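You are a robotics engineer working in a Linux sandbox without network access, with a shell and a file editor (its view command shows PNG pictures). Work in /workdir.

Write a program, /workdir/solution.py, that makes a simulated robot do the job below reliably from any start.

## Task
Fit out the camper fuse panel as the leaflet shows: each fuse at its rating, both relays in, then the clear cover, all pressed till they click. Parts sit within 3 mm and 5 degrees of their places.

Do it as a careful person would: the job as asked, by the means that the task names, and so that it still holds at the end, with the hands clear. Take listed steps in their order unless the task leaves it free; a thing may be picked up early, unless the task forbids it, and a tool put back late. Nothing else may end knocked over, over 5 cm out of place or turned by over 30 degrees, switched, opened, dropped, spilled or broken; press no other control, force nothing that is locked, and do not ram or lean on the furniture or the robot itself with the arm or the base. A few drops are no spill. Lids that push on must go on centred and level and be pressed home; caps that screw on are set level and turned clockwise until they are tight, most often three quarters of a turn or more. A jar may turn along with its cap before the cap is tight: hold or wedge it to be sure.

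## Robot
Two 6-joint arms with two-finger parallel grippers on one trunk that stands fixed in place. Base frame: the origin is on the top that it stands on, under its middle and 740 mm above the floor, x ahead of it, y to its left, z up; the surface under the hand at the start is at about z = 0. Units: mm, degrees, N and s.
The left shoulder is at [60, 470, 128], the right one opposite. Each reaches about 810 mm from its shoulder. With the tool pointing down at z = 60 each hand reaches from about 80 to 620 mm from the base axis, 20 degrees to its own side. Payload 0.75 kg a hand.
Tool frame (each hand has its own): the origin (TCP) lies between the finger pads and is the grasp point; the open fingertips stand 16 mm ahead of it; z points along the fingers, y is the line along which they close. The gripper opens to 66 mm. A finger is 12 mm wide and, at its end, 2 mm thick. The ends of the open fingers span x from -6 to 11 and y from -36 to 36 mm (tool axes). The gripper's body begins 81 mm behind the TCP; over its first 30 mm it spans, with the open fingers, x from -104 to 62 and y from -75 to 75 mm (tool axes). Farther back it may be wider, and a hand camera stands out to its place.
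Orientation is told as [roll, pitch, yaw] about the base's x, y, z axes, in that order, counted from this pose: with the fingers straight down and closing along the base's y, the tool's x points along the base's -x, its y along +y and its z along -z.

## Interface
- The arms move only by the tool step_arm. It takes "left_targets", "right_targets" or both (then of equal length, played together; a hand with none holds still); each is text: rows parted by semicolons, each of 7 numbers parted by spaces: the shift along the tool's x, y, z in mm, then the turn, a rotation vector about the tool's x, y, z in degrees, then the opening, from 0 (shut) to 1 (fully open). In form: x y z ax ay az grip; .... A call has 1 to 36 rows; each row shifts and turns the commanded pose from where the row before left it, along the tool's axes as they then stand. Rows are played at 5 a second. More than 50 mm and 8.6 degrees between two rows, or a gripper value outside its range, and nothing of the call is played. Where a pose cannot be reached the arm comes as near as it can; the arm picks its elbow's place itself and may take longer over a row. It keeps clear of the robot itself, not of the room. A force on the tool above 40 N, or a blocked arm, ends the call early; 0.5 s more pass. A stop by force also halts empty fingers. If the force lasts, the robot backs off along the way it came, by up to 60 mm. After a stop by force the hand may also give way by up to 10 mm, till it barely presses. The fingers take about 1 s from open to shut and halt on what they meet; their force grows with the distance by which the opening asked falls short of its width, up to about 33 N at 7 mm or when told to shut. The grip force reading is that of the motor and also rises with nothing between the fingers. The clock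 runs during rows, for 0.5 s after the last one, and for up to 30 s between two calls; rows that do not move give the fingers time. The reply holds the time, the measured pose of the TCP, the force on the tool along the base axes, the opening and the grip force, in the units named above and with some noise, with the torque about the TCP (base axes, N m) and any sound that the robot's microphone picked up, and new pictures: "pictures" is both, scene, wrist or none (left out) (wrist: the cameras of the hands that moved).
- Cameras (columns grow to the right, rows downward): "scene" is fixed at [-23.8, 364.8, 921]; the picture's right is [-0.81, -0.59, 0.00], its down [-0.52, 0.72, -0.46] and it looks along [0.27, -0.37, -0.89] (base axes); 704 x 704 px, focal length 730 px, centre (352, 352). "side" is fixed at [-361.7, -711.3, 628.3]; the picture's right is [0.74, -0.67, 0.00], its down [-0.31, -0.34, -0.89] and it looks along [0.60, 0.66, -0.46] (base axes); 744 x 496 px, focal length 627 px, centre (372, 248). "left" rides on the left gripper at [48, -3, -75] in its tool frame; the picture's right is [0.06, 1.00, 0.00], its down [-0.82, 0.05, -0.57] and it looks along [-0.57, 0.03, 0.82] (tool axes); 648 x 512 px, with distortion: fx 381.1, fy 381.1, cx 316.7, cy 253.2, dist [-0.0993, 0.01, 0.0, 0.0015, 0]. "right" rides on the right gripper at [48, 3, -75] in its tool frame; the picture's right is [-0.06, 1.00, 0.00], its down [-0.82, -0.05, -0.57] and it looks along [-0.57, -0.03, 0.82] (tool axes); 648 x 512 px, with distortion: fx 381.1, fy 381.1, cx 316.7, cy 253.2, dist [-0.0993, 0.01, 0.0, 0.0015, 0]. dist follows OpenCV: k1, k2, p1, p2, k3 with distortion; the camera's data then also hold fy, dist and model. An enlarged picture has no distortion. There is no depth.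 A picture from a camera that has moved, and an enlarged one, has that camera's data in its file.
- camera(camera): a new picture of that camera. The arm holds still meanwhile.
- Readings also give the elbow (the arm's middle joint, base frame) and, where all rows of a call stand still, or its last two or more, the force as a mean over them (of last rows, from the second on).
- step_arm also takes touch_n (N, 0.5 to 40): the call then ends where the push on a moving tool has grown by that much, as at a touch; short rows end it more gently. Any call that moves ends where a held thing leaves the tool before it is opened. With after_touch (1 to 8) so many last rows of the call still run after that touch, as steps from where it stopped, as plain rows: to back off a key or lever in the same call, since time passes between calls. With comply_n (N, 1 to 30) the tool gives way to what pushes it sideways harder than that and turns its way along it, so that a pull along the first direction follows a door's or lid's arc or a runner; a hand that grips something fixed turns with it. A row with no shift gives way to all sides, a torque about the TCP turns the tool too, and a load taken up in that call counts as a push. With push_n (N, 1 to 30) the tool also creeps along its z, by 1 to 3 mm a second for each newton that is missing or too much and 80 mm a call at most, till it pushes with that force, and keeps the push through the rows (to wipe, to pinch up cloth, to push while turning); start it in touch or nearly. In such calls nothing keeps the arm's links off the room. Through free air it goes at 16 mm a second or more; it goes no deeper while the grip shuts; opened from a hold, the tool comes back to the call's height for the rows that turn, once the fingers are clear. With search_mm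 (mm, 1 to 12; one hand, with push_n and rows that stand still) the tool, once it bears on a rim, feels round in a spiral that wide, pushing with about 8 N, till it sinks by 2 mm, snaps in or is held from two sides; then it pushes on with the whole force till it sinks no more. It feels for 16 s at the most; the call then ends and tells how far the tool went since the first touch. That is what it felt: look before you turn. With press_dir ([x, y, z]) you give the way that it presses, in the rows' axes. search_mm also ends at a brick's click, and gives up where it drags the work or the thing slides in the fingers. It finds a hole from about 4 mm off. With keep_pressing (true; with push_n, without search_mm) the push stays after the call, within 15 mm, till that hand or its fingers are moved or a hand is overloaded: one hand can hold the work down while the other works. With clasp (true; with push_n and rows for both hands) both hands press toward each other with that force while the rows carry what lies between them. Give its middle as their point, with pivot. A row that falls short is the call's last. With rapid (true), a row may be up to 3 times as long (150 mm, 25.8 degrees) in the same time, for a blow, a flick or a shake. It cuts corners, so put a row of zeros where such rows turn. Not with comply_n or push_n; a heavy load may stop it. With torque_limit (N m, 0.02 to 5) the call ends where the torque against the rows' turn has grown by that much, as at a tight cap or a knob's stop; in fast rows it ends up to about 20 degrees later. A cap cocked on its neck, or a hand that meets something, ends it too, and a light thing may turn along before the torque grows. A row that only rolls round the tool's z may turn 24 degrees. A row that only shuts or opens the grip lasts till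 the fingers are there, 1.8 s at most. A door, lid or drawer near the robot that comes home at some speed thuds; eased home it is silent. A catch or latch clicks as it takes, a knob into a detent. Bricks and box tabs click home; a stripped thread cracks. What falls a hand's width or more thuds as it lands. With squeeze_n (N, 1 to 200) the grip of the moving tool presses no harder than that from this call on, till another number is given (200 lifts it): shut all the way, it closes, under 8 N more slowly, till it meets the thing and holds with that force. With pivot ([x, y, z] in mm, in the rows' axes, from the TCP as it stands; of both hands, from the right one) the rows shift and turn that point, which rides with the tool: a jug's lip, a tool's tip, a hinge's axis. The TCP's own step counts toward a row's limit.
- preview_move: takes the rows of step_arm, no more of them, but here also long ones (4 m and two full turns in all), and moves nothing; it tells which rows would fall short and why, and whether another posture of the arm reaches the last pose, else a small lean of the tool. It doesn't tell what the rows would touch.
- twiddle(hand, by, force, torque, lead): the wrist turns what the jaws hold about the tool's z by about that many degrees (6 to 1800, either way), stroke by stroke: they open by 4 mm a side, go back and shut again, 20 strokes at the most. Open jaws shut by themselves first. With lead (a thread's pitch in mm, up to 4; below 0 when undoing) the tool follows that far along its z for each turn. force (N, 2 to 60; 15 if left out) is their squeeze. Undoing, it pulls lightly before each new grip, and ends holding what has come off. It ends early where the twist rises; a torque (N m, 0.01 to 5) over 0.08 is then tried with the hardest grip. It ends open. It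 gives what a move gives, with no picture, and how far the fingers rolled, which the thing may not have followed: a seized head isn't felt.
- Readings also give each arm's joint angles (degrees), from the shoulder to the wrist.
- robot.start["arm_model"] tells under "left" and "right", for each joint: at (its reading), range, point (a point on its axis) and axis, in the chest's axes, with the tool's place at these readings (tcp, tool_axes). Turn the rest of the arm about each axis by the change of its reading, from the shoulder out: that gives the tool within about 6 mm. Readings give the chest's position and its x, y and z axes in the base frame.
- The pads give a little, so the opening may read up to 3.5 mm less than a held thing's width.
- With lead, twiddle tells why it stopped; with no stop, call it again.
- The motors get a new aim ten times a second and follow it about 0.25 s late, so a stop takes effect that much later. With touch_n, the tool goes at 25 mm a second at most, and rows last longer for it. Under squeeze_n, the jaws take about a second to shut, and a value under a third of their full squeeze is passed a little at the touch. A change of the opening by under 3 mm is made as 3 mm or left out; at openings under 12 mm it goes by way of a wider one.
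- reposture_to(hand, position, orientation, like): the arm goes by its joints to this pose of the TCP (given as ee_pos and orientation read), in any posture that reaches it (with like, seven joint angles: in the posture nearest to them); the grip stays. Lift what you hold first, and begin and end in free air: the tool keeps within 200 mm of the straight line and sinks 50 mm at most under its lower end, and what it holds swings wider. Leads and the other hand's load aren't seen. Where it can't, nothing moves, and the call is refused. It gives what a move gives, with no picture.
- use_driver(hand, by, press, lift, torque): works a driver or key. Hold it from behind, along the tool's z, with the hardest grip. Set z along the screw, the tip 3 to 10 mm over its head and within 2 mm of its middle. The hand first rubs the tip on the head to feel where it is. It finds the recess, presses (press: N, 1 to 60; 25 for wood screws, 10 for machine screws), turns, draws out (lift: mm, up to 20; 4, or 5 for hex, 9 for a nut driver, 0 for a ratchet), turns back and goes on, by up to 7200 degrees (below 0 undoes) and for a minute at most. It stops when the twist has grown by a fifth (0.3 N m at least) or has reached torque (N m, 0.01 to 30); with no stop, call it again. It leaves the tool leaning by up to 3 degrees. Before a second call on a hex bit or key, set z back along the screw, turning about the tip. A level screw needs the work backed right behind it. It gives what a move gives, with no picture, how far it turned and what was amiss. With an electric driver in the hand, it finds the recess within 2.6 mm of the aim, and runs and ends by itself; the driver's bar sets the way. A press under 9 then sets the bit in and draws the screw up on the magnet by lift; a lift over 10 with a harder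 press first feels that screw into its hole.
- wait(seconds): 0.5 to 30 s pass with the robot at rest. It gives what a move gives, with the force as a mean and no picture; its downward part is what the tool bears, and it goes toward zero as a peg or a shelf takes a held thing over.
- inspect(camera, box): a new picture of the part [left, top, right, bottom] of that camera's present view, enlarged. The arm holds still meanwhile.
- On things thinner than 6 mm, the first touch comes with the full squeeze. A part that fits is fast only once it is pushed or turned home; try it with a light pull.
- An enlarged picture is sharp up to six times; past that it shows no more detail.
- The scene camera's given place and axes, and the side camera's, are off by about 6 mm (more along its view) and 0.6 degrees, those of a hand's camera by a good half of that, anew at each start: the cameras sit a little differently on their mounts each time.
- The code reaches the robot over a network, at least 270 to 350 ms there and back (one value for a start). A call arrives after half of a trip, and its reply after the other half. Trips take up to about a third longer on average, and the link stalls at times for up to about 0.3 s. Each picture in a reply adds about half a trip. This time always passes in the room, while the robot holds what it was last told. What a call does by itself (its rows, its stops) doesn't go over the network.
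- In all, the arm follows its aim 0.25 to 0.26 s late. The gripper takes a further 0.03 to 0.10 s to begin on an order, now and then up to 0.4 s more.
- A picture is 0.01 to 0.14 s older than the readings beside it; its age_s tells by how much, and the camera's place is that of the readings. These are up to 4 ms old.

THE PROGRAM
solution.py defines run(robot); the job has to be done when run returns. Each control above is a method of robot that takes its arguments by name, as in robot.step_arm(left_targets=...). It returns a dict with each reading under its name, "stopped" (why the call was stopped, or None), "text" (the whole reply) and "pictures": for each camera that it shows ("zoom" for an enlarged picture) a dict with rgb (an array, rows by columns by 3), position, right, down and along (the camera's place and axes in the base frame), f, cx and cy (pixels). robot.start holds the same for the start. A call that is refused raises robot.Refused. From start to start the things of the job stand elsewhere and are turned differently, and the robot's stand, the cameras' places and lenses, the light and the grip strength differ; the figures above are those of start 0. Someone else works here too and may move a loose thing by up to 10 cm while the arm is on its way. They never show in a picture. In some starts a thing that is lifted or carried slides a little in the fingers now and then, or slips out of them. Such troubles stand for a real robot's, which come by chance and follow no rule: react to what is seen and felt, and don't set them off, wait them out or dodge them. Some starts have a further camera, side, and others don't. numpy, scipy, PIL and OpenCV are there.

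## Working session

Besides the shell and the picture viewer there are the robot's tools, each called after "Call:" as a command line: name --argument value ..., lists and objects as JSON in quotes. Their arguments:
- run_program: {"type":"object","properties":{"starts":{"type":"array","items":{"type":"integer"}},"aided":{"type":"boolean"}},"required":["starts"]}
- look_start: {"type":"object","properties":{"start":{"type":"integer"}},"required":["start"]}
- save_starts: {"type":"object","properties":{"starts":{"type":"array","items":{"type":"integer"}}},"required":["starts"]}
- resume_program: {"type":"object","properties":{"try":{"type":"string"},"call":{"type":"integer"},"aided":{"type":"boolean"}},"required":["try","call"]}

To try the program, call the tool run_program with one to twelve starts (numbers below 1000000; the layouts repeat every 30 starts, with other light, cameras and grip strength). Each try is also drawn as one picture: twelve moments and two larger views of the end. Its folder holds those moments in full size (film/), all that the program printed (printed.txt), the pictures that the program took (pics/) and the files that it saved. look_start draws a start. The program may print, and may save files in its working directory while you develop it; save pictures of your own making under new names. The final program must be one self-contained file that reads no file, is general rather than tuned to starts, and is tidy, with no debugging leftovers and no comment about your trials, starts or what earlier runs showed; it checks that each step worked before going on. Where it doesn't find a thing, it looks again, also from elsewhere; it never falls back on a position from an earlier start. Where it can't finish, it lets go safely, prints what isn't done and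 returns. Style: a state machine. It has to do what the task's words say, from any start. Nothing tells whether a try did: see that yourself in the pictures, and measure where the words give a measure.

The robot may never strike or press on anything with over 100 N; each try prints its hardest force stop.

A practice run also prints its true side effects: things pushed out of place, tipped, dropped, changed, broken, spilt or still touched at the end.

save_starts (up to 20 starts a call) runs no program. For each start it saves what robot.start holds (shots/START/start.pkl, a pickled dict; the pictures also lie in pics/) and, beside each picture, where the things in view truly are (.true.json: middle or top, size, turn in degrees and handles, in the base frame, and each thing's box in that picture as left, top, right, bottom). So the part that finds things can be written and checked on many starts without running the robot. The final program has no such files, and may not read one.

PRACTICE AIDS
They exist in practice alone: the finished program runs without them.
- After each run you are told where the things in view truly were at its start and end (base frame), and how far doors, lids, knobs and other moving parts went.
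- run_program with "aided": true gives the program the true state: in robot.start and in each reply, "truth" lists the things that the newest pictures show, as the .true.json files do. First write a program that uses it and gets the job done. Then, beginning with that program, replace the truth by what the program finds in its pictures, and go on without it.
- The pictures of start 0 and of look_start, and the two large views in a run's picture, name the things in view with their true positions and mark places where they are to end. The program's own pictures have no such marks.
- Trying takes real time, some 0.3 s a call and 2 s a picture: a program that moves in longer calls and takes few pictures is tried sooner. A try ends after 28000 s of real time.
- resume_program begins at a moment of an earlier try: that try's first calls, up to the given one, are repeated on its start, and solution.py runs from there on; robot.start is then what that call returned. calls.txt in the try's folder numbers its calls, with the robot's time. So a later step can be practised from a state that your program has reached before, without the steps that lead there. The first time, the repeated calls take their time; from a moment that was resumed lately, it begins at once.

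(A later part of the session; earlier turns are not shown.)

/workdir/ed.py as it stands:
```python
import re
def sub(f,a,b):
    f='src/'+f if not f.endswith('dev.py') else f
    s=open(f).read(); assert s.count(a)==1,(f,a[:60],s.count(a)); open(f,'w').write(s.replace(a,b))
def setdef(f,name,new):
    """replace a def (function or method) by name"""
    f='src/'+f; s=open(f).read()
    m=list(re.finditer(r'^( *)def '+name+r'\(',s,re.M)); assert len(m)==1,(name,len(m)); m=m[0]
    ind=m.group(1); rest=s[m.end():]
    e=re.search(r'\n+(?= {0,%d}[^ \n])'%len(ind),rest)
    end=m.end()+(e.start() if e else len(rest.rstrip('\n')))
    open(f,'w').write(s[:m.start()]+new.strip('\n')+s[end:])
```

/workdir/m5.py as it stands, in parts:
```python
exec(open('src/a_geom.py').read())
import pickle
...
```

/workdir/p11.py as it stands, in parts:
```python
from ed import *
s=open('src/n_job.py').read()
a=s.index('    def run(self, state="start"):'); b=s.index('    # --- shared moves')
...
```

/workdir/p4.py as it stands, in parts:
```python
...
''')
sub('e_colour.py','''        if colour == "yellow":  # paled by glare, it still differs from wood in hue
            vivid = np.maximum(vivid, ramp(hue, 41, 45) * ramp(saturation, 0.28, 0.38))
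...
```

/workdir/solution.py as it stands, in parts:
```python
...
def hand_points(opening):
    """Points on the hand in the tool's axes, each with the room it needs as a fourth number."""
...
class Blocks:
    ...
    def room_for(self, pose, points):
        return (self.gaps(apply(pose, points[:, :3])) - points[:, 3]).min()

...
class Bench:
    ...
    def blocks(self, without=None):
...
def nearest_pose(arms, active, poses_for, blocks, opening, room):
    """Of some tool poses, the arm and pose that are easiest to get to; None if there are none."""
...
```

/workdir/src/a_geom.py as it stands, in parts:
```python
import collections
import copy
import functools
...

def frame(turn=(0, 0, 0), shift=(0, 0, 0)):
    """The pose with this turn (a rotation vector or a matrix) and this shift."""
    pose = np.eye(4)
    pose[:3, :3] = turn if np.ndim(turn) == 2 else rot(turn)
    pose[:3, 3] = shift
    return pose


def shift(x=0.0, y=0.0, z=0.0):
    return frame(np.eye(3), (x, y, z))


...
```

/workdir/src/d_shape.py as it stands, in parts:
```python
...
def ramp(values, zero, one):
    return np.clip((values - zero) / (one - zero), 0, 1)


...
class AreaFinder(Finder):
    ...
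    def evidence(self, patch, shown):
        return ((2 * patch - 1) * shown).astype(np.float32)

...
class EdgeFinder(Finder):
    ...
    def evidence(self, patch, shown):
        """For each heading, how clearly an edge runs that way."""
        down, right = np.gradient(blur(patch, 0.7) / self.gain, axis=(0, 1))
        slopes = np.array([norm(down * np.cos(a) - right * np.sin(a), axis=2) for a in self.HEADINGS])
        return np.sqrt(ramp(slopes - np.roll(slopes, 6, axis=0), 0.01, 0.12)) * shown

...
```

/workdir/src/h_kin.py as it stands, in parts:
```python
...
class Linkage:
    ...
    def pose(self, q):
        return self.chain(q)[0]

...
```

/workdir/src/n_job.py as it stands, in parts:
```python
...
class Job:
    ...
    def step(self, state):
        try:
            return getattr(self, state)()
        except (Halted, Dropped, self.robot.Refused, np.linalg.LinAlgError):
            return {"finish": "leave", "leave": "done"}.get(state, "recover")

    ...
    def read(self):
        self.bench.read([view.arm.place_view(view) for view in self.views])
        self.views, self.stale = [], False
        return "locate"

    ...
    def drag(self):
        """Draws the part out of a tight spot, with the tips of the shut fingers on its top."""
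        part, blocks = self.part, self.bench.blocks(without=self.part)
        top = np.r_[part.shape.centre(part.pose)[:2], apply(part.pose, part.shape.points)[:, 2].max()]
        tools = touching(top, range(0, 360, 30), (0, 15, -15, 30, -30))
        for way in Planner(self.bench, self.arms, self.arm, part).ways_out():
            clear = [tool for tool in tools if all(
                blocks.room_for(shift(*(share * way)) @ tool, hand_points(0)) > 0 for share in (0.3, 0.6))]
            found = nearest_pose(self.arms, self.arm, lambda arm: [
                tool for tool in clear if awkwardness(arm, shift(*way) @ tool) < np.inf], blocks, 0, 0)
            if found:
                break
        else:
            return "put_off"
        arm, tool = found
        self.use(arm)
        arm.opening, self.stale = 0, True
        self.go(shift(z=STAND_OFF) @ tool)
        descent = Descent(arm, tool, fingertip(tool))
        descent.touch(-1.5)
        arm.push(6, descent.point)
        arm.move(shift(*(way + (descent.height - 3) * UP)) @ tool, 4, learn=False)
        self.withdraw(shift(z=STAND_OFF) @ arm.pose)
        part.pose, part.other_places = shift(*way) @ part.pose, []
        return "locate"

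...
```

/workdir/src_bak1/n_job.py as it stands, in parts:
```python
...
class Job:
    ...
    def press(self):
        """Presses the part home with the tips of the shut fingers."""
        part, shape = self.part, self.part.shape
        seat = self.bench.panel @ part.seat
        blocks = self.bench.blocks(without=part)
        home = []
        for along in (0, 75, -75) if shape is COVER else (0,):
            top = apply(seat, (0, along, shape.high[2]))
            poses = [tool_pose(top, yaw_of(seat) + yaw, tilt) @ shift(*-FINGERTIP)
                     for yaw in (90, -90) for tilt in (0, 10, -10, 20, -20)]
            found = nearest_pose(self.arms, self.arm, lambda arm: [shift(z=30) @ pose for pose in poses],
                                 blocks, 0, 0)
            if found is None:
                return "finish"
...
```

```bash
cd /workdir && cat src/d_shape.py src/h_kin.py
```

```text
# ---------------------------------------------------------------------------
# Parts as sets of rounded boxes, and fitting them to pictures
# ---------------------------------------------------------------------------
CUBE_TURNS = [frame(turn) for turn in Rotation.create_group("O").as_matrix().round()]


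def surface_points(low, high, spacing):
    axes = [np.linspace(a, b, int((b - a) / spacing) + 2) for a, b in zip(low, high)]
    points = np.array(list(itertools.product(*axes)))
    return points[((points == low) | (points == high)).any(axis=1)]


def box_edges(low, high, radius, eye, spacing, creases):
    """Points on a rounded box's outline as seen from `eye`, and their edges' directions.

    With `creases`, the edges between two faces in view count too.
    """
    low, high = np.add(low, radius), np.subtract(high, radius)
    points, directions = [], []
    for axis in range(3):
        i, j = (axis + 1) % 3, (axis + 2) % 3
        for si, sj in itertools.product((-1, 1), repeat=2):
            corner, outward = np.zeros((2, 3))
            corner[i], corner[j] = (low, high)[si > 0][i], (low, high)[sj > 0][j]
            outward[i], outward[j] = si, sj
            faces = ((eye - corner) * outward > 0).sum()
            if faces == 1:
                across = np.cross(np.eye(3)[axis], eye - corner)
                outward = across * np.sign(across @ outward)
            elif not (faces and creases):
                continue
            count = max(1, int((high[axis] - low[axis]) / spacing))
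            steps = low[axis] + (high[axis] - low[axis]) * (np.arange(count) + 0.5) / count
            points.append(corner + radius * outward / norm(outward) + np.outer(steps, np.eye(3)[axis]))
            directions.append(np.tile(np.eye(3)[axis], (count, 1)))
    return np.vstack(points), np.vstack(directions)


def crosses_box(points, eye, low, high):
    """Whether the lines of sight through the points pass through a box."""
    rays = points - eye
    rays[abs(rays) < 1e-9] = 1e-9
    ends = np.sort([(np.array(low) - eye) / rays, (np.array(high) - eye) / rays], axis=0)
    return ends[0].max(axis=1) < ends[1].min(axis=1)


class Shape:
    """A body of rounded boxes with its origin under its middle, and the pins below it."""

    def __init__(self, boxes, pins=(), mark=None):
        self.boxes, self.pins, self.mark = boxes, pins, mark
        self.points = np.vstack([corners(low, high) for low, high, _ in boxes])
        self.low, self.high = self.points.min(axis=0), self.points.max(axis=0)
        self.middle, self.size = (self.low + self.high) / 2, self.high - self.low
        self.pin_length = max([-low[2] for low, _ in pins], default=0.0)
        self.all_points = np.vstack([self.points] + [corners(*pin) for pin in pins])
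        self.travel = self.pin_length or DECK_Z - LABEL_Z
        self.hull = np.vstack([self.all_points, surface_points(self.low, self.high, 30)])
        self.twins = [np.eye(4)] if mark is not None else [np.eye(4), flat(0, 0, 180)]

    def centre(self, pose):
        return apply(pose, self.middle)

    def placed(self, turn, centre):
        """The pose with this turn that has the body's middle at `centre`."""
        return frame(turn[:3, :3], centre) @ shift(*-self.middle)

    def foot(self, pose):
        """The height of the body's lowest point."""
        return apply(pose, self.points)[:, 2].min()

    def look_alikes(self):
        """The turns about its middle that leave the body's outline about the same."""
        return [turn for turn in CUBE_TURNS
                if abs(abs(turn[:3, :3]) @ self.size - self.size).max() < 4]

    def edges(self, view, pose, spacing, creases=False):
        """Points on the edges in view, the edges' directions, and their boxes' middles."""
        eye = (inv(pose) @ view.pose)[:3, 3]
        found = []
        for box in self.boxes:
            points, directions = box_edges(*box, eye, spacing, creases)
            free = np.ones(len(points), bool)
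            for other in self.boxes:
                if other is not box:
                    free &= ~crosses_box(points, eye, other[0], other[1])
            middle = np.tile(np.add(box[0], box[1]) / 2, (len(points), 1))
            found.append(np.hstack([points, directions, middle])[free])
        if creases and self.mark is not None and eye[2] > self.high[2] + 10:
            points, directions = outline_points(self.mark, spacing)
            found.append(np.hstack([points, directions, np.tile(self.mark.mean(0), (len(points), 1))]))
        return np.split(np.vstack(found), 3, axis=1)


def stencil(size, polygons):
    """An image in which the convex hulls of these sets of pixels are filled."""
    image = np.zeros(size[::-1], np.uint8)
    for pixels in polygons:
        hull = cv2.convexHull(np.rint(np.clip(pixels, -2e3, 2e3) * 8).astype(np.int32))
        cv2.fillConvexPoly(image, hull, 1, cv2.LINE_8, 3)
    return image


def disc(radius):
    return cv2.getStructuringElement(cv2.MORPH_ELLIPSE, (2 * int(radius) + 1,) * 2)


def ramp(values, zero, one):
    return np.clip((values - zero) / (one - zero), 0, 1)


class Finder:
    """Finds a shape in an image that is made from a view. Reaches are in mm."""

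    creases = False
    reaches = (2.5, 1.5, 0.8, 0.5, 0.4)

    def __init__(self, view, image, shape):
        self.view, self.image, self.shape = view, image, shape

    def match(self, poses, reach):
        """The best of these poses, each slid across the line of sight, and its score up to 1."""
        view, shape = self.view, self.shape
        centre = shape.centre(poses[0])
        grain = 1.5 if shape.size.max() < 50 else 0.6
        zoom = grain * apply(inv(view.pose), centre)[2] / view.focal[0]
        origin = view.pixels(np.eye(4), centre)
        extent = max(abs(view.pixels(pose, shape.points) - origin).max() for pose in poses)
        half, slack = int(min(extent * zoom, 250)) + 5, int(reach * grain)
        steps = np.arange(-half - slack, half + slack + 1) / zoom
        grid = origin + np.stack(np.meshgrid(steps, steps), -1)
        evidence = self.evidence(sample(blur(self.image, 0.4 / zoom), grid), view.shows(grid))
        best = (-np.inf, None, None, 1)
        for pose in poses:
            scores, full = self.scores(evidence, pose, 2 * half + 1, lambda points: (
                view.pixels(pose, points) - origin) * zoom + half)
            at = np.unravel_index(scores.argmax(), scores.shape)
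            if scores[at] > best[0]:
                best = (scores[at], pose, at, full)
        score, pose, (r, c), full = best
        pixel = view.pixels(pose, shape.middle) + (np.array([c, r]) - slack) / zoom
        depth = apply(inv(view.pose) @ pose, shape.middle)[2]
        return shape.placed(pose, apply(view.pose, view.rays(pixel)[0] * depth)), score / full

    def fit(self, pose, sigma, reaches=None):
        """Fits a pose, turning it about the middle; also gives the share of the edges found."""
        view, shape = self.view, self.shape
        prior = pose = pose @ shift(*shape.middle)
        back = shift(*-shape.middle)
        pixels_per_mm = view.focal[0] / norm((inv(view.pose) @ pose)[:3, 3])
        for reach in reaches or self.reaches:
            reach = max(3, int(reach * pixels_per_mm))
            points, directions, middles = shape.edges(view, pose @ back, 1.0, self.creases)
            pixels, normals, values, shown = cross_profiles(view, self.image, pose @ back, points,
                                                            directions, reach, middles)
            offsets, good = best_steps(self.strength(values[:, :-2] - values[:, 2:]), shown, 0.12)
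            if good.sum() < 12:
                return prior @ back, 0.0
            pose, error, _ = solve_pose(view, pose, points[good] - shape.middle,
                                        (pixels + offsets[:, None] * normals)[good], normals[good],
                                        prior, sigma, 0.12 * reach)
        close = abs(error) < max(1.0, 0.2 * pixels_per_mm)
        return pose @ back, close.sum() / max(shown[:, reach].sum(), 0.5 * len(points))


class AreaFinder(Finder):
    """For an image in which the shape is light and all else is dark."""

    def strength(self, steps):
        return steps

    def evidence(self, patch, shown):
        return ((2 * patch - 1) * shown).astype(np.float32)

    def scores(self, evidence, pose, size, project):
        inside = stencil((size, size), [project(self.shape.points)])
        around = cv2.dilate(inside, disc(4)) - inside
        filled = cv2.matchTemplate(evidence, inside.astype(np.float32), cv2.TM_CCORR)
        spilt = cv2.matchTemplate(np.maximum(evidence, 0), around.astype(np.float32), cv2.TM_CCORR)
        return filled - 0.5 * spilt, inside.sum()


class EdgeFinder(Finder):
    """For a shape whose faces may be lighter or darker than what lies beside them."""

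    creases = True
    reaches = (1.2, 0.8, 0.5, 0.4)
    HEADINGS = np.arange(12) * np.pi / 12

    def __init__(self, view, shape, pose):
        softness = max(0.8, 0.2 * view.focal[0] / norm(shape.centre(pose) - view.pose[:3, 3]))
        self.gain = np.hypot(softness, 1.2)
        super().__init__(view, self.gain * np.log(blur(view.rgb, softness) + 12), shape)

    def strength(self, steps):
        return norm(steps, axis=2)

    def evidence(self, patch, shown):
        """For each heading, how clearly an edge runs that way."""
        down, right = np.gradient(blur(patch, 0.7) / self.gain, axis=(0, 1))
        slopes = np.array([norm(down * np.cos(a) - right * np.sin(a), axis=2) for a in self.HEADINGS])
        return np.sqrt(ramp(slopes - np.roll(slopes, 6, axis=0), 0.01, 0.12)) * shown

    def scores(self, evidence, pose, size, project):
        points, directions, _ = self.shape.edges(self.view, pose, self.shape.size.max() / 16, True)
        pixels = project(points)
        x, y = (project(points + directions) - pixels).T
        headings = np.rint(np.arctan2(y, x) / self.HEADINGS[1]).astype(int) % 12
        span = evidence.shape[1] - size + 1
        places = np.clip(np.rint(pixels), 0, size - 1).astype(int)
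        return sum(evidence[h, r:r + span, c:c + span] for h, (c, r) in zip(headings, places)), len(points)

# ---------------------------------------------------------------------------
# The arm's geometry
# ---------------------------------------------------------------------------
def turn_y(angle):
    c, s = np.cos(np.radians(angle)), np.sin(np.radians(angle))
    return np.array([[c, 0, s], [0, 1, 0], [-s, 0, c]])


def turn_z(angle):
    c, s = np.cos(np.radians(angle)), np.sin(np.radians(angle))
    return np.array([[c, -s, 0], [s, c, 0], [0, 0, 1]])


class Linkage:
    """Six joints: waist, shoulder, elbow, and a wrist whose three axes meet."""

    def __init__(self, model, chest):
        moving = [i for i, (low, high) in enumerate(model["range"]) if high > low]
        self.moving = moving
        self.limits = np.array(model["range"])[moving]
        points = np.array(model["point"])[moving] + chest
        self.sense = np.sign(model["axis"][0][2])
        self.shoulder = points[1]
        self.upper, self.fore = norm(points[2] - points[1]), norm(points[4] - points[2])
        self.hand = norm(model["tcp"] + np.array(chest) - points[4])
        rise = np.degrees(np.arccos((points[2] - points[1])[2] / self.upper))
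        waist = np.radians(self.sense * model["at"][0])
        ahead = (points[2] - points[1])[:2] @ [np.cos(waist), np.sin(waist)]
        self.crook = np.copysign(rise, ahead) - model["at"][1]

    def chain(self, q):
        """The tool's pose, and each joint's place and axis."""
        waist = turn_z(self.sense * q[0])
        fore = waist @ turn_y(q[1] + q[2])
        rolled = fore @ turn_z(self.sense * q[3])
        tool = rolled @ turn_y(q[4]) @ turn_z(self.sense * q[5])
        elbow = self.shoulder + (waist @ turn_y(q[1] + self.crook))[:, 2] * self.upper
        wrist = elbow + fore[:, 2] * self.fore
        places = np.array([self.shoulder, self.shoulder, elbow, wrist, wrist, wrist])
        axes = np.array([self.sense * waist[:, 2], waist[:, 1], waist[:, 1],
                         self.sense * fore[:, 2], rolled[:, 1], self.sense * tool[:, 2]])
        return frame(tool, wrist + tool[:, 2] * self.hand), places, axes

    def pose(self, q):
        return self.chain(q)[0]

    def joints(self, pose, margin=0.0, longest=None, strict=True):
        """The joint angles for a tool pose, elbow up; None where it is out of reach."""
        x, y, z = pose[:3, 3] - pose[:3, 2] * self.hand - self.shoulder
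        span = np.sqrt(x * x + y * y + z * z)
        if strict and not 150 < span < (longest or 598.0):
            return None
        waist = np.degrees(np.arctan2(y, x))
        lean = np.degrees(np.arctan2(np.hypot(x, y), z))
        a, b = self.upper, self.fore
        span = min(span, a + b - 3 if longest is None else longest)
        upper = lean - np.degrees(np.arccos((a * a + span * span - b * b) / (2 * a * span)))
        fore = lean + np.degrees(np.arccos((b * b + span * span - a * a) / (2 * b * span)))
        rest = (turn_z(waist) @ turn_y(fore)).T @ pose[:3, :3]
        roll, pitch, spin = np.degrees([np.arctan2(rest[1, 2], rest[0, 2]),
                                        np.arccos(np.clip(rest[2, 2], -1, 1)),
                                        np.arctan2(rest[2, 1], -rest[2, 0])])
        q = np.array([self.sense * waist, upper - self.crook, fore - upper + self.crook,
                      self.sense * roll, pitch, self.sense * spin])
        within = (q > self.limits[:, 0] + margin).all() and (q < self.limits[:, 1] - margin).all()
        return q if within or not strict else None


def read_pose(reply, side):
    turn = Rotation.from_euler("xyz", reply[side + "_orientation"], degrees=True).as_matrix()
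    return frame(turn @ TOOL_DOWN, reply[side + "_ee_pos"])


def tool_pose(point, yaw, tilt=0.0):
    """The tool pointing down at this yaw; a tilt above 0 lowers the hand camera's side."""
    return frame(turn_z(yaw) @ TOOL_DOWN @ turn_y(-tilt), point)
```

```bash
cd /workdir && cat > p12.py <<'E'
from ed import *
sub('a_geom.py','''import collections
''','''"""Fits out the camper fuse panel: five fuses, two relays, then the clear cover.

The hands' cameras map the bench, and views of the panel calibrate the arms. Each part is then
found, picked (and set down for another grip where need be), felt into its socket and pressed
till it is heard to click and felt to be at its depth. The state machine is the class Job.
"""
import collections
''')
sub('a_geom.py','''def frame(turn=(0, 0, 0), shift=(0, 0, 0)):
    """The pose with this turn (a rotation vector or a matrix) and this shift."""''','''def frame(turn=(0, 0, 0), place=(0, 0, 0)):
    """The pose with this turn (a rotation vector or a matrix) and this place."""''')
sub('a_geom.py','    pose[:3, 3] = shift\n','    pose[:3, 3] = place\n')
sub('h_kin.py','        self.moving = moving\n','')
sub('n_job.py','except (Halted, Dropped, self.robot.Refused, np.linalg.LinAlgError):','except (Halted, Dropped, self.robot.Refused, ValueError, IndexError, cv2.error):')
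E
grep -n "\.moving\|shift=" src/*.py dev.py | head; PYTHONPATH=. python p12.py; cat src/[a-y]_*.py > solution.py; python - <<'E'
import ast,re,collections
s=open('/workdir/solution.py').read(); t=ast.parse(s)
print('long',[(i+1,len(l)) for i,l in enumerate(s.split('\n')) if len(l)>106])
uses=collections.Counter()
for n in ast.walk(t):
    if isinstance(n,ast.Name) and isinstance(n.ctx,ast.Load): uses[n.id]+=1
    if isinstance(n,ast.Attribute) and isinstance(n.ctx,ast.Load): uses[n.attr]+=1
    if isinstance(n,ast.Constant) and isinstance(n.value,str): uses[n.value]+=1
defs=set()
for n in ast.walk(t):
    if isinstance(n,(ast.FunctionDef,ast.ClassDef)): defs.add(n.name)
    if isinstance(n,ast.Name) and isinstance(n.ctx,ast.Store): defs.add(n.id)
    if isinstance(n,ast.Attribute) and isinstance(n.ctx,ast.Store): defs.add(n.attr)
    if isinstance(n,ast.alias): defs.add(n.asname or n.name)
print('unused',sorted(d for d in defs if not uses[d]))
for f in ast.walk(t):
    if isinstance(f,ast.FunctionDef):
        L={n.id for n in ast.walk(f) if isinstance(n,ast.Name) and isinstance(n.ctx,ast.Load)}
        S={n.id for n in ast.walk(f) if isinstance(n,ast.Name) and isinstance(n.ctx,ast.Store)}|{a.arg for a in f.args.args}
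        u=S-L-{'_','self'}
        if u: print(f.name,u)
print([l for l in s.split('\n') if 'print(' in l or 'open(' in l]); print(len(s.split('\n')))
E
```

```text
src/a_geom.py:29:def frame(turn=(0, 0, 0), shift=(0, 0, 0)):
src/h_kin.py:20:        self.moving = moving
long [(577, 107), (631, 108), (2167, 107), (2286, 107)]
unused ['_']
scores {'pose'}
['                print("Not done:", part.name)']
2355
```

```bash
cd /workdir && for n in 577 631 2167 2286; do sed -n ${n}p solution.py; done
```

```text
        return sum(evidence[h, r:r + span, c:c + span] for h, (c, r) in zip(headings, places)), len(points)
        like = ramp(paleness, -0.2, -0.5) * ramp(np.minimum(hue - 20, 62 - hue), 0, 4) * ramp(value, 15, 35)
                blocks.room_for(shift(*(share * way)) @ tool, hand_points(0)) > 0 for share in (0.3, 0.6))]
        found = nearest_pose(self.arms, self.arm, lambda arm: poses, self.bench.blocks(without=part), 0, 0)
```

```bash
cd /workdir && cat > p12.py <<'E'
from ed import *
sub('d_shape.py','''        return sum(evidence[h, r:r + span, c:c + span] for h, (c, r) in zip(headings, places)), len(points)''',
'''        total = sum(evidence[h, r:r + span, c:c + span] for h, (c, r) in zip(headings, places))
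        return total, len(points)''')
sub('e_colour.py','''        like = ramp(paleness, -0.2, -0.5) * ramp(np.minimum(hue - 20, 62 - hue), 0, 4) * ramp(value, 15, 35)''',
'''        like = ramp(paleness, -0.2, -0.5) * ramp(np.minimum(hue - 20, 62 - hue), 0, 4)
        like *= ramp(value, 15, 35)''')
sub('n_job.py','''            clear = [tool for tool in tools if all(
                blocks.room_for(shift(*(share * way)) @ tool, hand_points(0)) > 0 for share in (0.3, 0.6))]''',
'''            clear = [tool for tool in tools
                     if all(blocks.room_for(shift(*(share * way)) @ tool, hand_points(0)) > 0
                            for share in (0.3, 0.6))]''')
sub('n_job.py','''        found = nearest_pose(self.arms, self.arm, lambda arm: poses, self.bench.blocks(without=part), 0, 0)''',
'''        blocks = self.bench.blocks(without=part)
        found = nearest_pose(self.arms, self.arm, lambda arm: poses, blocks, 0, 0)''')
E
PYTHONPATH=. python p12.py; cat src/[a-y]_*.py > solution.py; cp -r src src_bak8; python -c "import solution" && md5sum solution.py
```

```text
ecd03c74e59c4e950a69dc06c105e786  solution.py
```

Call:
run_program --starts '[100,101,102,103,104,105,106,107,108,109,110,111]' --aided false

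```text
start 100: the program ran to its end; ended at 972 s after 479 calls; force stops 0; side effects: none; picture: runs/054_start100/film.png
truly, at the start (base frame, mm): blue blade fuse middle [275.0, 264.0, 24.0], turned -104.0 degrees; yellow blade fuse middle [265.0, 225.0, 24.0], turned -104.0 degrees; orange blade fuse middle [246.0, 148.0, 24.0], turned -104.0 degrees; green blade fuse middle [236.0, 109.0, 24.0], turned -104.0 degrees; red blade fuse middle [226.0, 70.0, 24.0], turned -104.0 degrees; cube relay middle [149.0, -54.0, 14.0], turned -39.0 degrees; cube relay middle [245.0, -200.0, 14.0], turned 53.0 degrees; clear fuse cover middle [306.0, -320.0, 20.0], turned 0.0 degrees; relay holder middle [225.0, -75.0, 10.0], turned -90.0 degrees; purple blade fuse middle [256.0, 187.0, 24.0], turned -104.0 degrees; fuse holder middle [251.0, 167.0, 10.0], turned -104.0 degrees; leaflet middle [614.0, 108.0, 133.0], turned -88.0 degrees
truly, at the end (base frame, mm): blue blade fuse middle [350.0, 10.0, 34.0], turned 90.0 degrees; yellow blade fuse middle [350.0, 41.0, 34.0], turned -90.0 degrees; orange blade fuse middle [350.0, -21.0, 35.0], turned 90.0 degrees; green blade fuse middle [350.0, 103.0, 35.0], turned -90.0 degrees; red blade fuse middle [350.0, 72.0, 34.0], turned -90.0 degrees; cube relay middle [350.0, -60.0, 37.0], turned -90.0 degrees; cube relay middle [349.0, -100.0, 38.0], turned -90.0 degrees; clear fuse cover middle [350.0, 0.0, 42.0], turned -90.0 degrees; safety goggles middle [620.0, -500.0, 37.0], turned -76.0 degrees; purple blade fuse middle [252.0, 188.0, 24.0], turned -104.0 degrees; fuse holder middle [247.0, 169.0, 10.0], turned -104.0 degrees

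start 101: the program ran to its end; ended at 973 s after 458 calls; force stops 0; side effects: none; picture: runs/054_start101/film.png
truly, at the start (base frame, mm): blue blade fuse middle [174.0, 143.0, 24.0], turned -101.0 degrees; yellow blade fuse middle [166.0, 103.0, 24.0], turned -101.0 degrees; orange blade fuse middle [151.0, 25.0, 24.0], turned -101.0 degrees; green blade fuse middle [144.0, -15.0, 24.0], turned -101.0 degrees; red blade fuse middle [137.0, -54.0, 24.0], turned -101.0 degrees; cube relay middle [283.0, 8.0, 14.0], turned -38.0 degrees; cube relay middle [361.0, -222.0, 14.0], turned -22.0 degrees; clear fuse cover middle [372.0, -347.0, 20.0], turned 150.0 degrees; relay holder middle [275.0, -125.0, 10.0], turned -90.0 degrees; leaflet middle [572.0, 117.0, 133.0], turned -88.0 degrees; purple blade fuse middle [159.0, 64.0, 24.0], turned -101.0 degrees; fuse holder middle [155.0, 44.0, 10.0], turned -101.0 degrees
truly, at the end (base frame, mm): blue blade fuse middle [400.0, -40.0, 35.0], turned 90.0 degrees; yellow blade fuse middle [400.0, -9.0, 34.0], turned -90.0 degrees; orange blade fuse middle [400.0, -71.0, 35.0], turned -90.0 degrees; green blade fuse middle [400.0, 53.0, 35.0], turned -90.0 degrees; red blade fuse middle [400.0, 22.0, 34.0], turned -90.0 degrees; cube relay middle [400.0, -150.0, 37.0], turned -90.0 degrees; cube relay middle [400.0, -110.0, 37.0], turned -90.0 degrees; clear fuse cover middle [400.0, -50.0, 42.0], turned 90.0 degrees; safety goggles middle [670.0, -550.0, 37.0], turned -76.0 degrees; relay holder middle [275.0, -125.0, 10.0], turned -90.0 degrees

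start 102: the program ran to its end; ended at 1100 s after 489 calls; force stops 0; side effects: none; picture: runs/054_start102/film.png
truly, at the start (base frame, mm): blue blade fuse middle [326.0, 197.0, 24.0], turned -104.0 degrees; yellow blade fuse middle [317.0, 158.0, 24.0], turned -104.0 degrees; orange blade fuse middle [298.0, 81.0, 24.0], turned -104.0 degrees; green blade fuse middle [289.0, 42.0, 24.0], turned -104.0 degrees; red blade fuse middle [280.0, 3.0, 24.0], turned -104.0 degrees; cube relay middle [188.0, -185.0, 14.0], turned -134.0 degrees; cube relay middle [282.0, -279.0, 14.0], turned 66.0 degrees; clear fuse cover middle [478.0, -305.0, 20.0], turned -170.0 degrees; purple blade fuse middle [308.0, 119.0, 24.0], turned -104.0 degrees; fuse holder middle [303.0, 100.0, 10.0], turned -104.0 degrees; relay holder middle [275.0, -125.0, 10.0], turned -90.0 degrees; leaflet middle [626.0, 81.0, 133.0], turned -93.0 degrees
truly, at the end (base frame, mm): blue blade fuse middle [400.0, -40.0, 34.0], turned -90.0 degrees; yellow blade fuse middle [400.0, -9.0, 35.0], turned -90.0 degrees; orange blade fuse middle [400.0, -71.0, 34.0], turned -90.0 degrees; green blade fuse middle [400.0, 53.0, 34.0], turned -90.0 degrees; red blade fuse middle [400.0, 22.0, 35.0], turned -90.0 degrees; cube relay middle [400.0, -110.0, 37.0], turned -90.0 degrees; cube relay middle [400.0, -150.0, 37.0], turned -90.0 degrees; clear fuse cover middle [400.0, -50.0, 42.0], turned 90.0 degrees; safety goggles middle [670.0, -550.0, 37.0], turned -76.0 degrees; purple blade fuse middle [308.0, 119.0, 24.0], turned -102.0 degrees; relay holder middle [275.0, -125.0, 10.0], turned -90.0 degrees

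start 103: the program ran to its end; ended at 974 s after 463 calls; force stops 1, the hardest at 40 N; side effects: none; picture: runs/054_start103/film.png
truly, at the start (base frame, mm): blue blade fuse middle [317.0, 240.0, 24.0], turned -98.0 degrees; yellow blade fuse middle [312.0, 200.0, 24.0], turned -98.0 degrees; orange blade fuse middle [301.0, 121.0, 24.0], turned -98.0 degrees; green blade fuse middle [296.0, 81.0, 24.0], turned -98.0 degrees; red blade fuse middle [291.0, 41.0, 24.0], turned -98.0 degrees; cube relay middle [141.0, -96.0, 14.0], turned -89.0 degrees; cube relay middle [256.0, -237.0, 14.0], turned -28.0 degrees; clear fuse cover middle [493.0, -367.0, 20.0], turned -19.0 degrees; relay holder middle [275.0, -125.0, 10.0], turned -90.0 degrees; purple blade fuse middle [306.0, 160.0, 24.0], turned -98.0 degrees; fuse holder middle [304.0, 141.0, 10.0], turned -98.0 degrees; leaflet middle [602.0, 63.0, 133.0], turned -99.0 degrees
truly, at the end (base frame, mm): blue blade fuse middle [400.0, -40.0, 34.0], turned -90.0 degrees; yellow blade fuse middle [400.0, -9.0, 35.0], turned -90.0 degrees; orange blade fuse middle [400.0, -71.0, 35.0], turned -90.0 degrees; green blade fuse middle [400.0, 53.0, 35.0], turned -90.0 degrees; red blade fuse middle [400.0, 22.0, 34.0], turned -90.0 degrees; cube relay middle [400.0, -150.0, 37.0], turned -90.0 degrees; cube relay middle [400.0, -110.0, 37.0], turned -90.0 degrees; clear fuse cover middle [400.0, -50.0, 42.0], turned -90.0 degrees; purple blade fuse middle [307.0, 161.0, 24.0], turned -98.0 degrees; fuse holder middle [304.0, 141.0, 10.0], turned -98.0 degrees; safety goggles middle [670.0, -550.0, 37.0], turned -76.0 degrees; relay holder middle [275.0, -125.0, 10.0], turned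 -90.0 degrees

start 104: the program ran to its end; ended at 1035 s after 454 calls; force stops 0; side effects: none; picture: runs/054_start104/film.png
truly, at the start (base frame, mm): blue blade fuse middle [192.0, 209.0, 24.0], turned -82.0 degrees; yellow blade fuse middle [197.0, 169.0, 24.0], turned -82.0 degrees; orange blade fuse middle [208.0, 90.0, 24.0], turned -82.0 degrees; green blade fuse middle [213.0, 51.0, 24.0], turned -82.0 degrees; red blade fuse middle [219.0, 11.0, 24.0], turned -82.0 degrees; cube relay middle [325.0, -35.0, 14.0], turned 28.0 degrees; cube relay middle [356.0, -230.0, 14.0], turned -153.0 degrees; clear fuse cover middle [365.0, -294.0, 20.0], turned 1.0 degrees; relay holder middle [275.0, -125.0, 10.0], turned -90.0 degrees; purple blade fuse middle [203.0, 130.0, 24.0], turned -82.0 degrees; fuse holder middle [205.0, 110.0, 10.0], turned -82.0 degrees; leaflet middle [610.0, 16.0, 133.0], turned -97.0 degrees
truly, at the end (base frame, mm): blue blade fuse middle [400.0, -40.0, 35.0], turned -90.0 degrees; yellow blade fuse middle [400.0, -9.0, 35.0], turned 90.0 degrees; orange blade fuse middle [400.0, -71.0, 34.0], turned -90.0 degrees; green blade fuse middle [400.0, 53.0, 35.0], turned 90.0 degrees; red blade fuse middle [400.0, 22.0, 35.0], turned 90.0 degrees; cube relay middle [400.0, -110.0, 37.0], turned -90.0 degrees; cube relay middle [400.0, -150.0, 37.0], turned -90.0 degrees; clear fuse cover middle [400.0, -50.0, 42.0], turned -90.0 degrees; safety goggles middle [670.0, -550.0, 37.0], turned -76.0 degrees; purple blade fuse middle [202.0, 131.0, 24.0], turned -82.0 degrees; relay holder middle [275.0, -125.0, 10.0], turned -90.0 degrees

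start 105: the program ran to its end; ended at 916 s after 432 calls; force stops 0; side effects: none; picture: runs/054_start105/film.png
truly, at the start (base frame, mm): blue blade fuse middle [199.0, 241.0, 24.0], turned -93.0 degrees; yellow blade fuse middle [196.0, 202.0, 24.0], turned -93.0 degrees; orange blade fuse middle [192.0, 122.0, 24.0], turned -93.0 degrees; green blade fuse middle [190.0, 82.0, 24.0], turned -93.0 degrees; red blade fuse middle [188.0, 42.0, 24.0], turned -93.0 degrees; cube relay middle [155.0, -101.0, 14.0], turned 162.0 degrees; cube relay middle [276.0, 9.0, 14.0], turned -93.0 degrees; clear fuse cover middle [319.0, -329.0, 20.0], turned 3.0 degrees; leaflet middle [506.0, -26.0, 133.0], turned -84.0 degrees; relay holder middle [225.0, -125.0, 10.0], turned -90.0 degrees; purple blade fuse middle [194.0, 162.0, 24.0], turned -93.0 degrees; fuse holder middle [193.0, 142.0, 10.0], turned -93.0 degrees; padlock middle [640.0, 470.0, 8.0], turned -50.0 degrees
truly, at the end (base frame, mm): blue blade fuse middle [350.0, -40.0, 35.0], turned -90.0 degrees; yellow blade fuse middle [350.0, -9.0, 34.0], turned -90.0 degrees; orange blade fuse middle [350.0, -71.0, 34.0], turned 90.0 degrees; green blade fuse middle [350.0, 53.0, 35.0], turned -90.0 degrees; red blade fuse middle [350.0, 22.0, 34.0], turned 90.0 degrees; cube relay middle [349.0, -110.0, 38.0], turned -90.0 degrees; cube relay middle [350.0, -150.0, 37.0], turned -90.0 degrees; clear fuse cover middle [350.0, -50.0, 42.0], turned -90.0 degrees; safety goggles middle [620.0, -550.0, 37.0], turned -76.0 degrees; purple blade fuse middle [195.0, 164.0, 24.0], turned -93.0 degrees; padlock middle [640.0, 470.0, 8.0], turned -50.0 degrees; fuse holder middle [194.0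, 144.0, 10.0], turned -93.0 degrees

start 106: the program ran to its end; ended at 1086 s after 486 calls; force stops 0; side effects: none; picture: runs/054_start106/film.png
truly, at the start (base frame, mm): blue blade fuse middle [322.0, 199.0, 24.0], turned -123.0 degrees; yellow blade fuse middle [300.0, 165.0, 24.0], turned -123.0 degrees; orange blade fuse middle [256.0, 98.0, 24.0], turned -123.0 degrees; green blade fuse middle [234.0, 65.0, 24.0], turned -123.0 degrees; red blade fuse middle [212.0, 32.0, 24.0], turned -123.0 degrees; cube relay middle [172.0, -53.0, 14.0], turned 163.0 degrees; cube relay middle [171.0, -113.0, 14.0], turned 63.0 degrees; clear fuse cover middle [344.0, -401.0, 20.0], turned -28.0 degrees; relay holder middle [275.0, -125.0, 10.0], turned -90.0 degrees; purple blade fuse middle [278.0, 132.0, 24.0], turned -123.0 degrees; fuse holder middle [267.0, 115.0, 10.0], turned -123.0 degrees; leaflet middle [616.0, -99.0, 133.0], turned -88.0 degrees; padlock middle [690.0, 470.0, 8.0], turned -50.0 degrees
truly, at the end (base frame, mm): blue blade fuse middle [400.0, -40.0, 35.0], turned 90.0 degrees; yellow blade fuse middle [400.0, -9.0, 35.0], turned -90.0 degrees; orange blade fuse middle [400.0, -71.0, 34.0], turned -90.0 degrees; green blade fuse middle [400.0, 53.0, 34.0], turned -90.0 degrees; red blade fuse middle [400.0, 22.0, 34.0], turned -90.0 degrees; cube relay middle [400.0, -110.0, 37.0], turned -90.0 degrees; cube relay middle [400.0, -150.0, 37.0], turned -91.0 degrees; clear fuse cover middle [400.0, -50.0, 42.0], turned -90.0 degrees; purple blade fuse middle [277.0, 134.0, 24.0], turned -124.0 degrees; safety goggles middle [670.0, -550.0, 37.0], turned -76.0 degrees; relay holder middle [275.0, -125.0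, 10.0], turned -90.0 degrees; fuse holder middle [266.0, 117.0, 10.0], turned -124.0 degrees

start 107: the program ran to its end; ended at 1186 s after 548 calls; force stops 1, the hardest at 40 N; side effects: none; picture: runs/054_start107/film.png
truly, at the start (base frame, mm): blue blade fuse middle [224.0, 287.0, 24.0], turned -79.0 degrees; yellow blade fuse middle [231.0, 248.0, 24.0], turned -79.0 degrees; orange blade fuse middle [247.0, 170.0, 24.0], turned -79.0 degrees; green blade fuse middle [255.0, 130.0, 24.0], turned -79.0 degrees; red blade fuse middle [263.0, 91.0, 24.0], turned -79.0 degrees; cube relay middle [241.0, 24.0, 14.0], turned 99.0 degrees; cube relay middle [333.0, -198.0, 14.0], turned -125.0 degrees; clear fuse cover middle [357.0, -319.0, 20.0], turned 163.0 degrees; relay holder middle [275.0, -75.0, 10.0], turned -90.0 degrees; purple blade fuse middle [239.0, 209.0, 24.0], turned -79.0 degrees; fuse holder middle [243.0, 189.0, 10.0], turned -79.0 degrees; leaflet middle [609.0, 56.0, 133.0], turned -103.0 degrees
truly, at the end (base frame, mm): blue blade fuse middle [400.0, 10.0, 34.0], turned -90.0 degrees; yellow blade fuse middle [400.0, 41.0, 34.0], turned -90.0 degrees; orange blade fuse middle [400.0, -21.0, 34.0], turned 90.0 degrees; green blade fuse middle [400.0, 103.0, 35.0], turned 90.0 degrees; red blade fuse middle [400.0, 72.0, 34.0], turned 90.0 degrees; cube relay middle [400.0, -60.0, 37.0], turned -90.0 degrees; cube relay middle [400.0, -100.0, 37.0], turned -90.0 degrees; clear fuse cover middle [400.0, 0.0, 42.0], turned -90.0 degrees; purple blade fuse middle [238.0, 209.0, 24.0], turned -78.0 degrees; fuse holder middle [242.0, 190.0, 10.0], turned -78.0 degrees; safety goggles middle [670.0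, -500.0, 37.0], turned -76.0 degrees

start 108: the program ran to its end; ended at 915 s after 337 calls; force stops 3, the hardest at 56 N; side effects: none; picture: runs/054_start108/film.png
truly, at the start (base frame, mm): blue blade fuse middle [264.0, 228.0, 24.0], turned -84.0 degrees; yellow blade fuse middle [268.0, 189.0, 24.0], turned -84.0 degrees; orange blade fuse middle [277.0, 109.0, 24.0], turned -84.0 degrees; green blade fuse middle [282.0, 69.0, 24.0], turned -84.0 degrees; red blade fuse middle [286.0, 30.0, 24.0], turned -84.0 degrees; cube relay middle [197.0, -77.0, 14.0], turned 137.0 degrees; cube relay middle [301.0, -70.0, 14.0], turned -82.0 degrees; clear fuse cover middle [284.0, -422.0, 20.0], turned -93.0 degrees; purple blade fuse middle [273.0, 149.0, 24.0], turned -84.0 degrees; fuse holder middle [275.0, 129.0, 10.0], turned -84.0 degrees; relay holder middle [275.0, -175.0, 10.0], turned -90.0 degrees; leaflet middle [632.0, 60.0, 133.0], turned -77.0 degrees
truly, at the end (base frame, mm): 
Not done: 60 A fuse
Not done: 40 A fuse
Not done: first relay
Not done: second relay
Not done: cover

start 109: the program ran to its end; ended at 950 s after 461 calls; force stops 0; side effects: none; picture: runs/054_start109/film.png
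truly, at the start (base frame, mm): blue blade fuse middle [256.0, 218.0, 24.0], turned -101.0 degrees; yellow blade fuse middle [249.0, 178.0, 24.0], turned -101.0 degrees; orange blade fuse middle [234.0, 100.0, 24.0], turned -101.0 degrees; green blade fuse middle [227.0, 61.0, 24.0], turned -101.0 degrees; red blade fuse middle [219.0, 21.0, 24.0], turned -101.0 degrees; cube relay middle [124.0, -85.0, 14.0], turned -136.0 degrees; cube relay middle [320.0, -233.0, 14.0], turned -82.0 degrees; clear fuse cover middle [435.0, -378.0, 20.0], turned 164.0 degrees; relay holder middle [225.0, -125.0, 10.0], turned -90.0 degrees; purple blade fuse middle [242.0, 139.0, 24.0], turned -101.0 degrees; fuse holder middle [238.0, 120.0, 10.0], turned -101.0 degrees; leaflet middle [541.0, -37.0, 133.0], turned -86.0 degrees
truly, at the end (base frame, mm): blue blade fuse middle [350.0, -40.0, 35.0], turned 90.0 degrees; yellow blade fuse middle [350.0, -9.0, 34.0], turned -90.0 degrees; orange blade fuse middle [350.0, -71.0, 34.0], turned 90.0 degrees; green blade fuse middle [350.0, 53.0, 34.0], turned -90.0 degrees; red blade fuse middle [350.0, 22.0, 34.0], turned -90.0 degrees; cube relay middle [350.0, -110.0, 37.0], turned -90.0 degrees; cube relay middle [350.0, -150.0, 37.0], turned -90.0 degrees; clear fuse cover middle [350.0, -50.0, 42.0], turned 90.0 degrees; safety goggles middle [620.0, -550.0, 37.0], turned -76.0 degrees; purple blade fuse middle [242.0, 140.0, 24.0], turned -100.0 degrees; relay holder middle [225.0, -125.0, 10.0], turned -90.0 degrees

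start 110: the program ran to its end; ended at 1044 s after 477 calls; force stops 0; side effects: none; picture: runs/054_start110/film.png
truly, at the start (base frame, mm): blue blade fuse middle [133.0, 170.0, 24.0], turned -73.0 degrees; yellow blade fuse middle [144.0, 132.0, 24.0], turned -73.0 degrees; orange blade fuse middle [168.0, 56.0, 24.0], turned -73.0 degrees; green blade fuse middle [180.0, 17.0, 24.0], turned -73.0 degrees; red blade fuse middle [192.0, -21.0, 24.0], turned -73.0 degrees; cube relay middle [192.0, -157.0, 14.0], turned 124.0 degrees; cube relay middle [293.0, -206.0, 14.0], turned -29.0 degrees; clear fuse cover middle [387.0, -332.0, 20.0], turned 148.0 degrees; relay holder middle [275.0, -75.0, 10.0], turned -90.0 degrees; purple blade fuse middle [156.0, 94.0, 24.0], turned -73.0 degrees; fuse holder middle [162.0, 75.0, 10.0], turned -73.0 degrees; leaflet middle [570.0, 11.0, 133.0], turned -94.0 degrees
truly, at the end (base frame, mm): blue blade fuse middle [400.0, 10.0, 34.0], turned -90.0 degrees; yellow blade fuse middle [400.0, 41.0, 34.0], turned 90.0 degrees; orange blade fuse middle [400.0, -21.0, 35.0], turned 90.0 degrees; green blade fuse middle [400.0, 103.0, 35.0], turned 90.0 degrees; red blade fuse middle [400.0, 72.0, 34.0], turned 90.0 degrees; cube relay middle [400.0, -100.0, 37.0], turned -90.0 degrees; cube relay middle [400.0, -60.0, 37.0], turned -90.0 degrees; clear fuse cover middle [400.0, 0.0, 42.0], turned -90.0 degrees; safety goggles middle [670.0, -500.0, 37.0], turned -76.0 degrees

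start 111: the program ran to its end; ended at 1062 s after 497 calls; force stops 0; side effects: none; picture: runs/054_start111/film.png
truly, at the start (base frame, mm): blue blade fuse middle [250.0, 223.0, 24.0], turned -78.0 degrees; yellow blade fuse middle [258.0, 184.0, 24.0], turned -78.0 degrees; orange blade fuse middle [275.0, 106.0, 24.0], turned -78.0 degrees; green blade fuse middle [283.0, 67.0, 24.0], turned -78.0 degrees; red blade fuse middle [291.0, 28.0, 24.0], turned -78.0 degrees; cube relay middle [188.0, -147.0, 14.0], turned 45.0 degrees; cube relay middle [215.0, -219.0, 14.0], turned -87.0 degrees; clear fuse cover middle [454.0, -341.0, 20.0], turned 150.0 degrees; purple blade fuse middle [266.0, 145.0, 24.0], turned -78.0 degrees; fuse holder middle [271.0, 125.0, 10.0], turned -78.0 degrees; relay holder middle [275.0, -125.0, 10.0], turned -90.0 degrees; leaflet middle [642.0, -20.0, 133.0], turned -83.0 degrees
truly, at the end (base frame, mm): blue blade fuse middle [400.0, -40.0, 35.0], turned 90.0 degrees; yellow blade fuse middle [400.0, -9.0, 34.0], turned 90.0 degrees; orange blade fuse middle [400.0, -71.0, 35.0], turned -90.0 degrees; green blade fuse middle [400.0, 53.0, 34.0], turned 90.0 degrees; red blade fuse middle [400.0, 22.0, 35.0], turned -90.0 degrees; cube relay middle [400.0, -110.0, 37.0], turned -90.0 degrees; cube relay middle [400.0, -150.0, 38.0], turned -90.0 degrees; clear fuse cover middle [400.0, -50.0, 42.0], turned 90.0 degrees; purple blade fuse middle [267.0, 145.0, 24.0], turned -78.0 degrees; safety goggles middle [670.0, -550.0, 37.0], turned -76.0 degrees; relay holder middle [275.0, -125.0, 10.0], turned -90.0 degrees; fuse holder middle [271.0, 126.0, 10.0], turned -78.0 degrees
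```

```bash
cd /workdir; md5sum solution.py; ls runs/054_start108 runs/054_start108/film | head -40; ls runs/054_start108/pics | wc -l; cat runs/054_start108/printed.txt; awk 'NR>150' runs/054_start108/calls.txt | awk '{printf "%s:%s:%s ", $1,$2,substr($4,1,4)} END{print ""}' | cut -c1-3500
```

```text
ecd03c74e59c4e950a69dc06c105e786  solution.py
runs/054_start108:
calls.txt
film
film.png
pics
printed.txt
solution.py

runs/054_start108/film:
00_0s.png
01_23s.png
02_65s.png
03_98s.png
04_151s.png
05_208s.png
06_292s.png
07_364s.png
08_454s.png
09_567s.png
10_807s.png
11_915s.png
158
Not done: 60 A fuse
Not done: 40 A fuse
Not done: first relay
Not done: second relay
Not done: cover
151:343.9:step 152:344.3:insp 153:346.8:step 154:347.2:insp 155:355.7:step 156:363.6:step 157:363.9:insp 158:364.6:came 159:366.2:step 160:367.6:step 161:368.9:step 162:370.1:step 163:371.4:step 164:372.7:step 165:382.1:step 166:382.4:insp 167:384.1:step 168:385.8:step 169:388.1:step 170:394.6:step 171:400.3:step 172:401.6:step 173:403.2:step 174:404.5:step 175:405.8:step 176:407.1:step 177:408.4:step 178:409.7:step 179:411.2:step 180:412.6:step 181:414.1:step 182:415.6:step 183:417.1:step 184:419.3:step 185:425.0:step 186:429.1:step 187:429.5:insp 188:439.0:step 189:441.1:step 190:441.4:insp 191:443.4:step 192:445.7:step 193:447.0:step 194:448.3:step 195:450.8:step 196:451.1:insp 197:453.7:step 198:454.1:insp 199:463.1:step 200:463.5:insp 201:465.7:step 202:467.0:step 203:468.3:step 204:469.5:step 205:470.9:step 206:472.2:step 207:473.5:step 208:474.7:step 209:476.0:step 210:477.3:step 211:478.6:step 212:479.9:step 213:481.4:step 214:482.8:step 215:484.5:step 216:486.8:step 217:490.7:step 218:491.0:insp 219:495.8:step 220:496.2:insp 221:504.5:step 222:505.6:step 223:506.0:came 224:508.7:step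 225:509.1:came 226:511.9:step 227:512.3:came 228:517.0:step 229:519.3:step 230:519.6:came 231:522.1:step 232:522.5:came 233:525.4:step 234:525.7:came 235:530.0:step 236:530.4:came 237:533.0:step 238:533.4:came 239:536.0:step 240:536.3:came 241:547.4:step 242:551.5:step 243:551.9:insp 244:556.9:step 245:557.3:insp 246:567.1:step 247:567.5:insp 248:569.5:step 249:571.8:step 250:573.1:step 251:574.4:step 252:575.6:step 253:578.2:step 254:578.5:insp 255:581.2:step 256:581.6:insp 257:590.1:step 258:598.2:step 259:599.9:step 260:600.2:insp 261:601.5:came 262:610.0:step 263:615.9:step 264:623.2:step 265:624.7:step 266:626.4:step 267:644.0:step 268:645.2:step 269:645.5:insp 270:649.2:step 271:650.5:repo 272:658.6:step 273:663.1:step 274:671.2:step 275:675.9:step 276:684.0:step 277:688.5:step 278:689.1:came 279:696.8:step 280:704.0:step 281:721.9:step 282:723.0:step 283:723.3:insp 284:730.5:step 285:731.6:repo 286:739.6:step 287:743.9:step 288:752.0:step 289:756.3:step 290:764.4:step 291:768.6:step 292:769.0:came 293:776.9:step 294:785.2:step 295:787.4:step 296:807.3:step 297:808.6:step 298:809.0:insp 299:812.9:step 300:814.9:step 301:815.3:insp 302:816.0:came 303:823.8:step 304:825.0:step 305:826.2:repo 306:826.5:insp 307:827.3:came 308:835.4:step 309:837.5:step 310:838.7:step 311:840.6:step 312:840.9:insp 313:841.6:came 314:845.1:step 315:847.0:step 316:865.9:step 317:867.2:step 318:867.5:insp 319:870.7:step 320:871.9:repo 321:872.9:step 322:874.0:step 323:875.1:step 324:875.6:came 325:877.0:step 326:879.0:step 327:880.6:step 328:899.0:step 329:900.5:step 330:900.9:insp 331:903.9:step 332:905.0:repo 333:906.1:step 334:907.5:step 335:908.7:step 336:914.6:step 
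```

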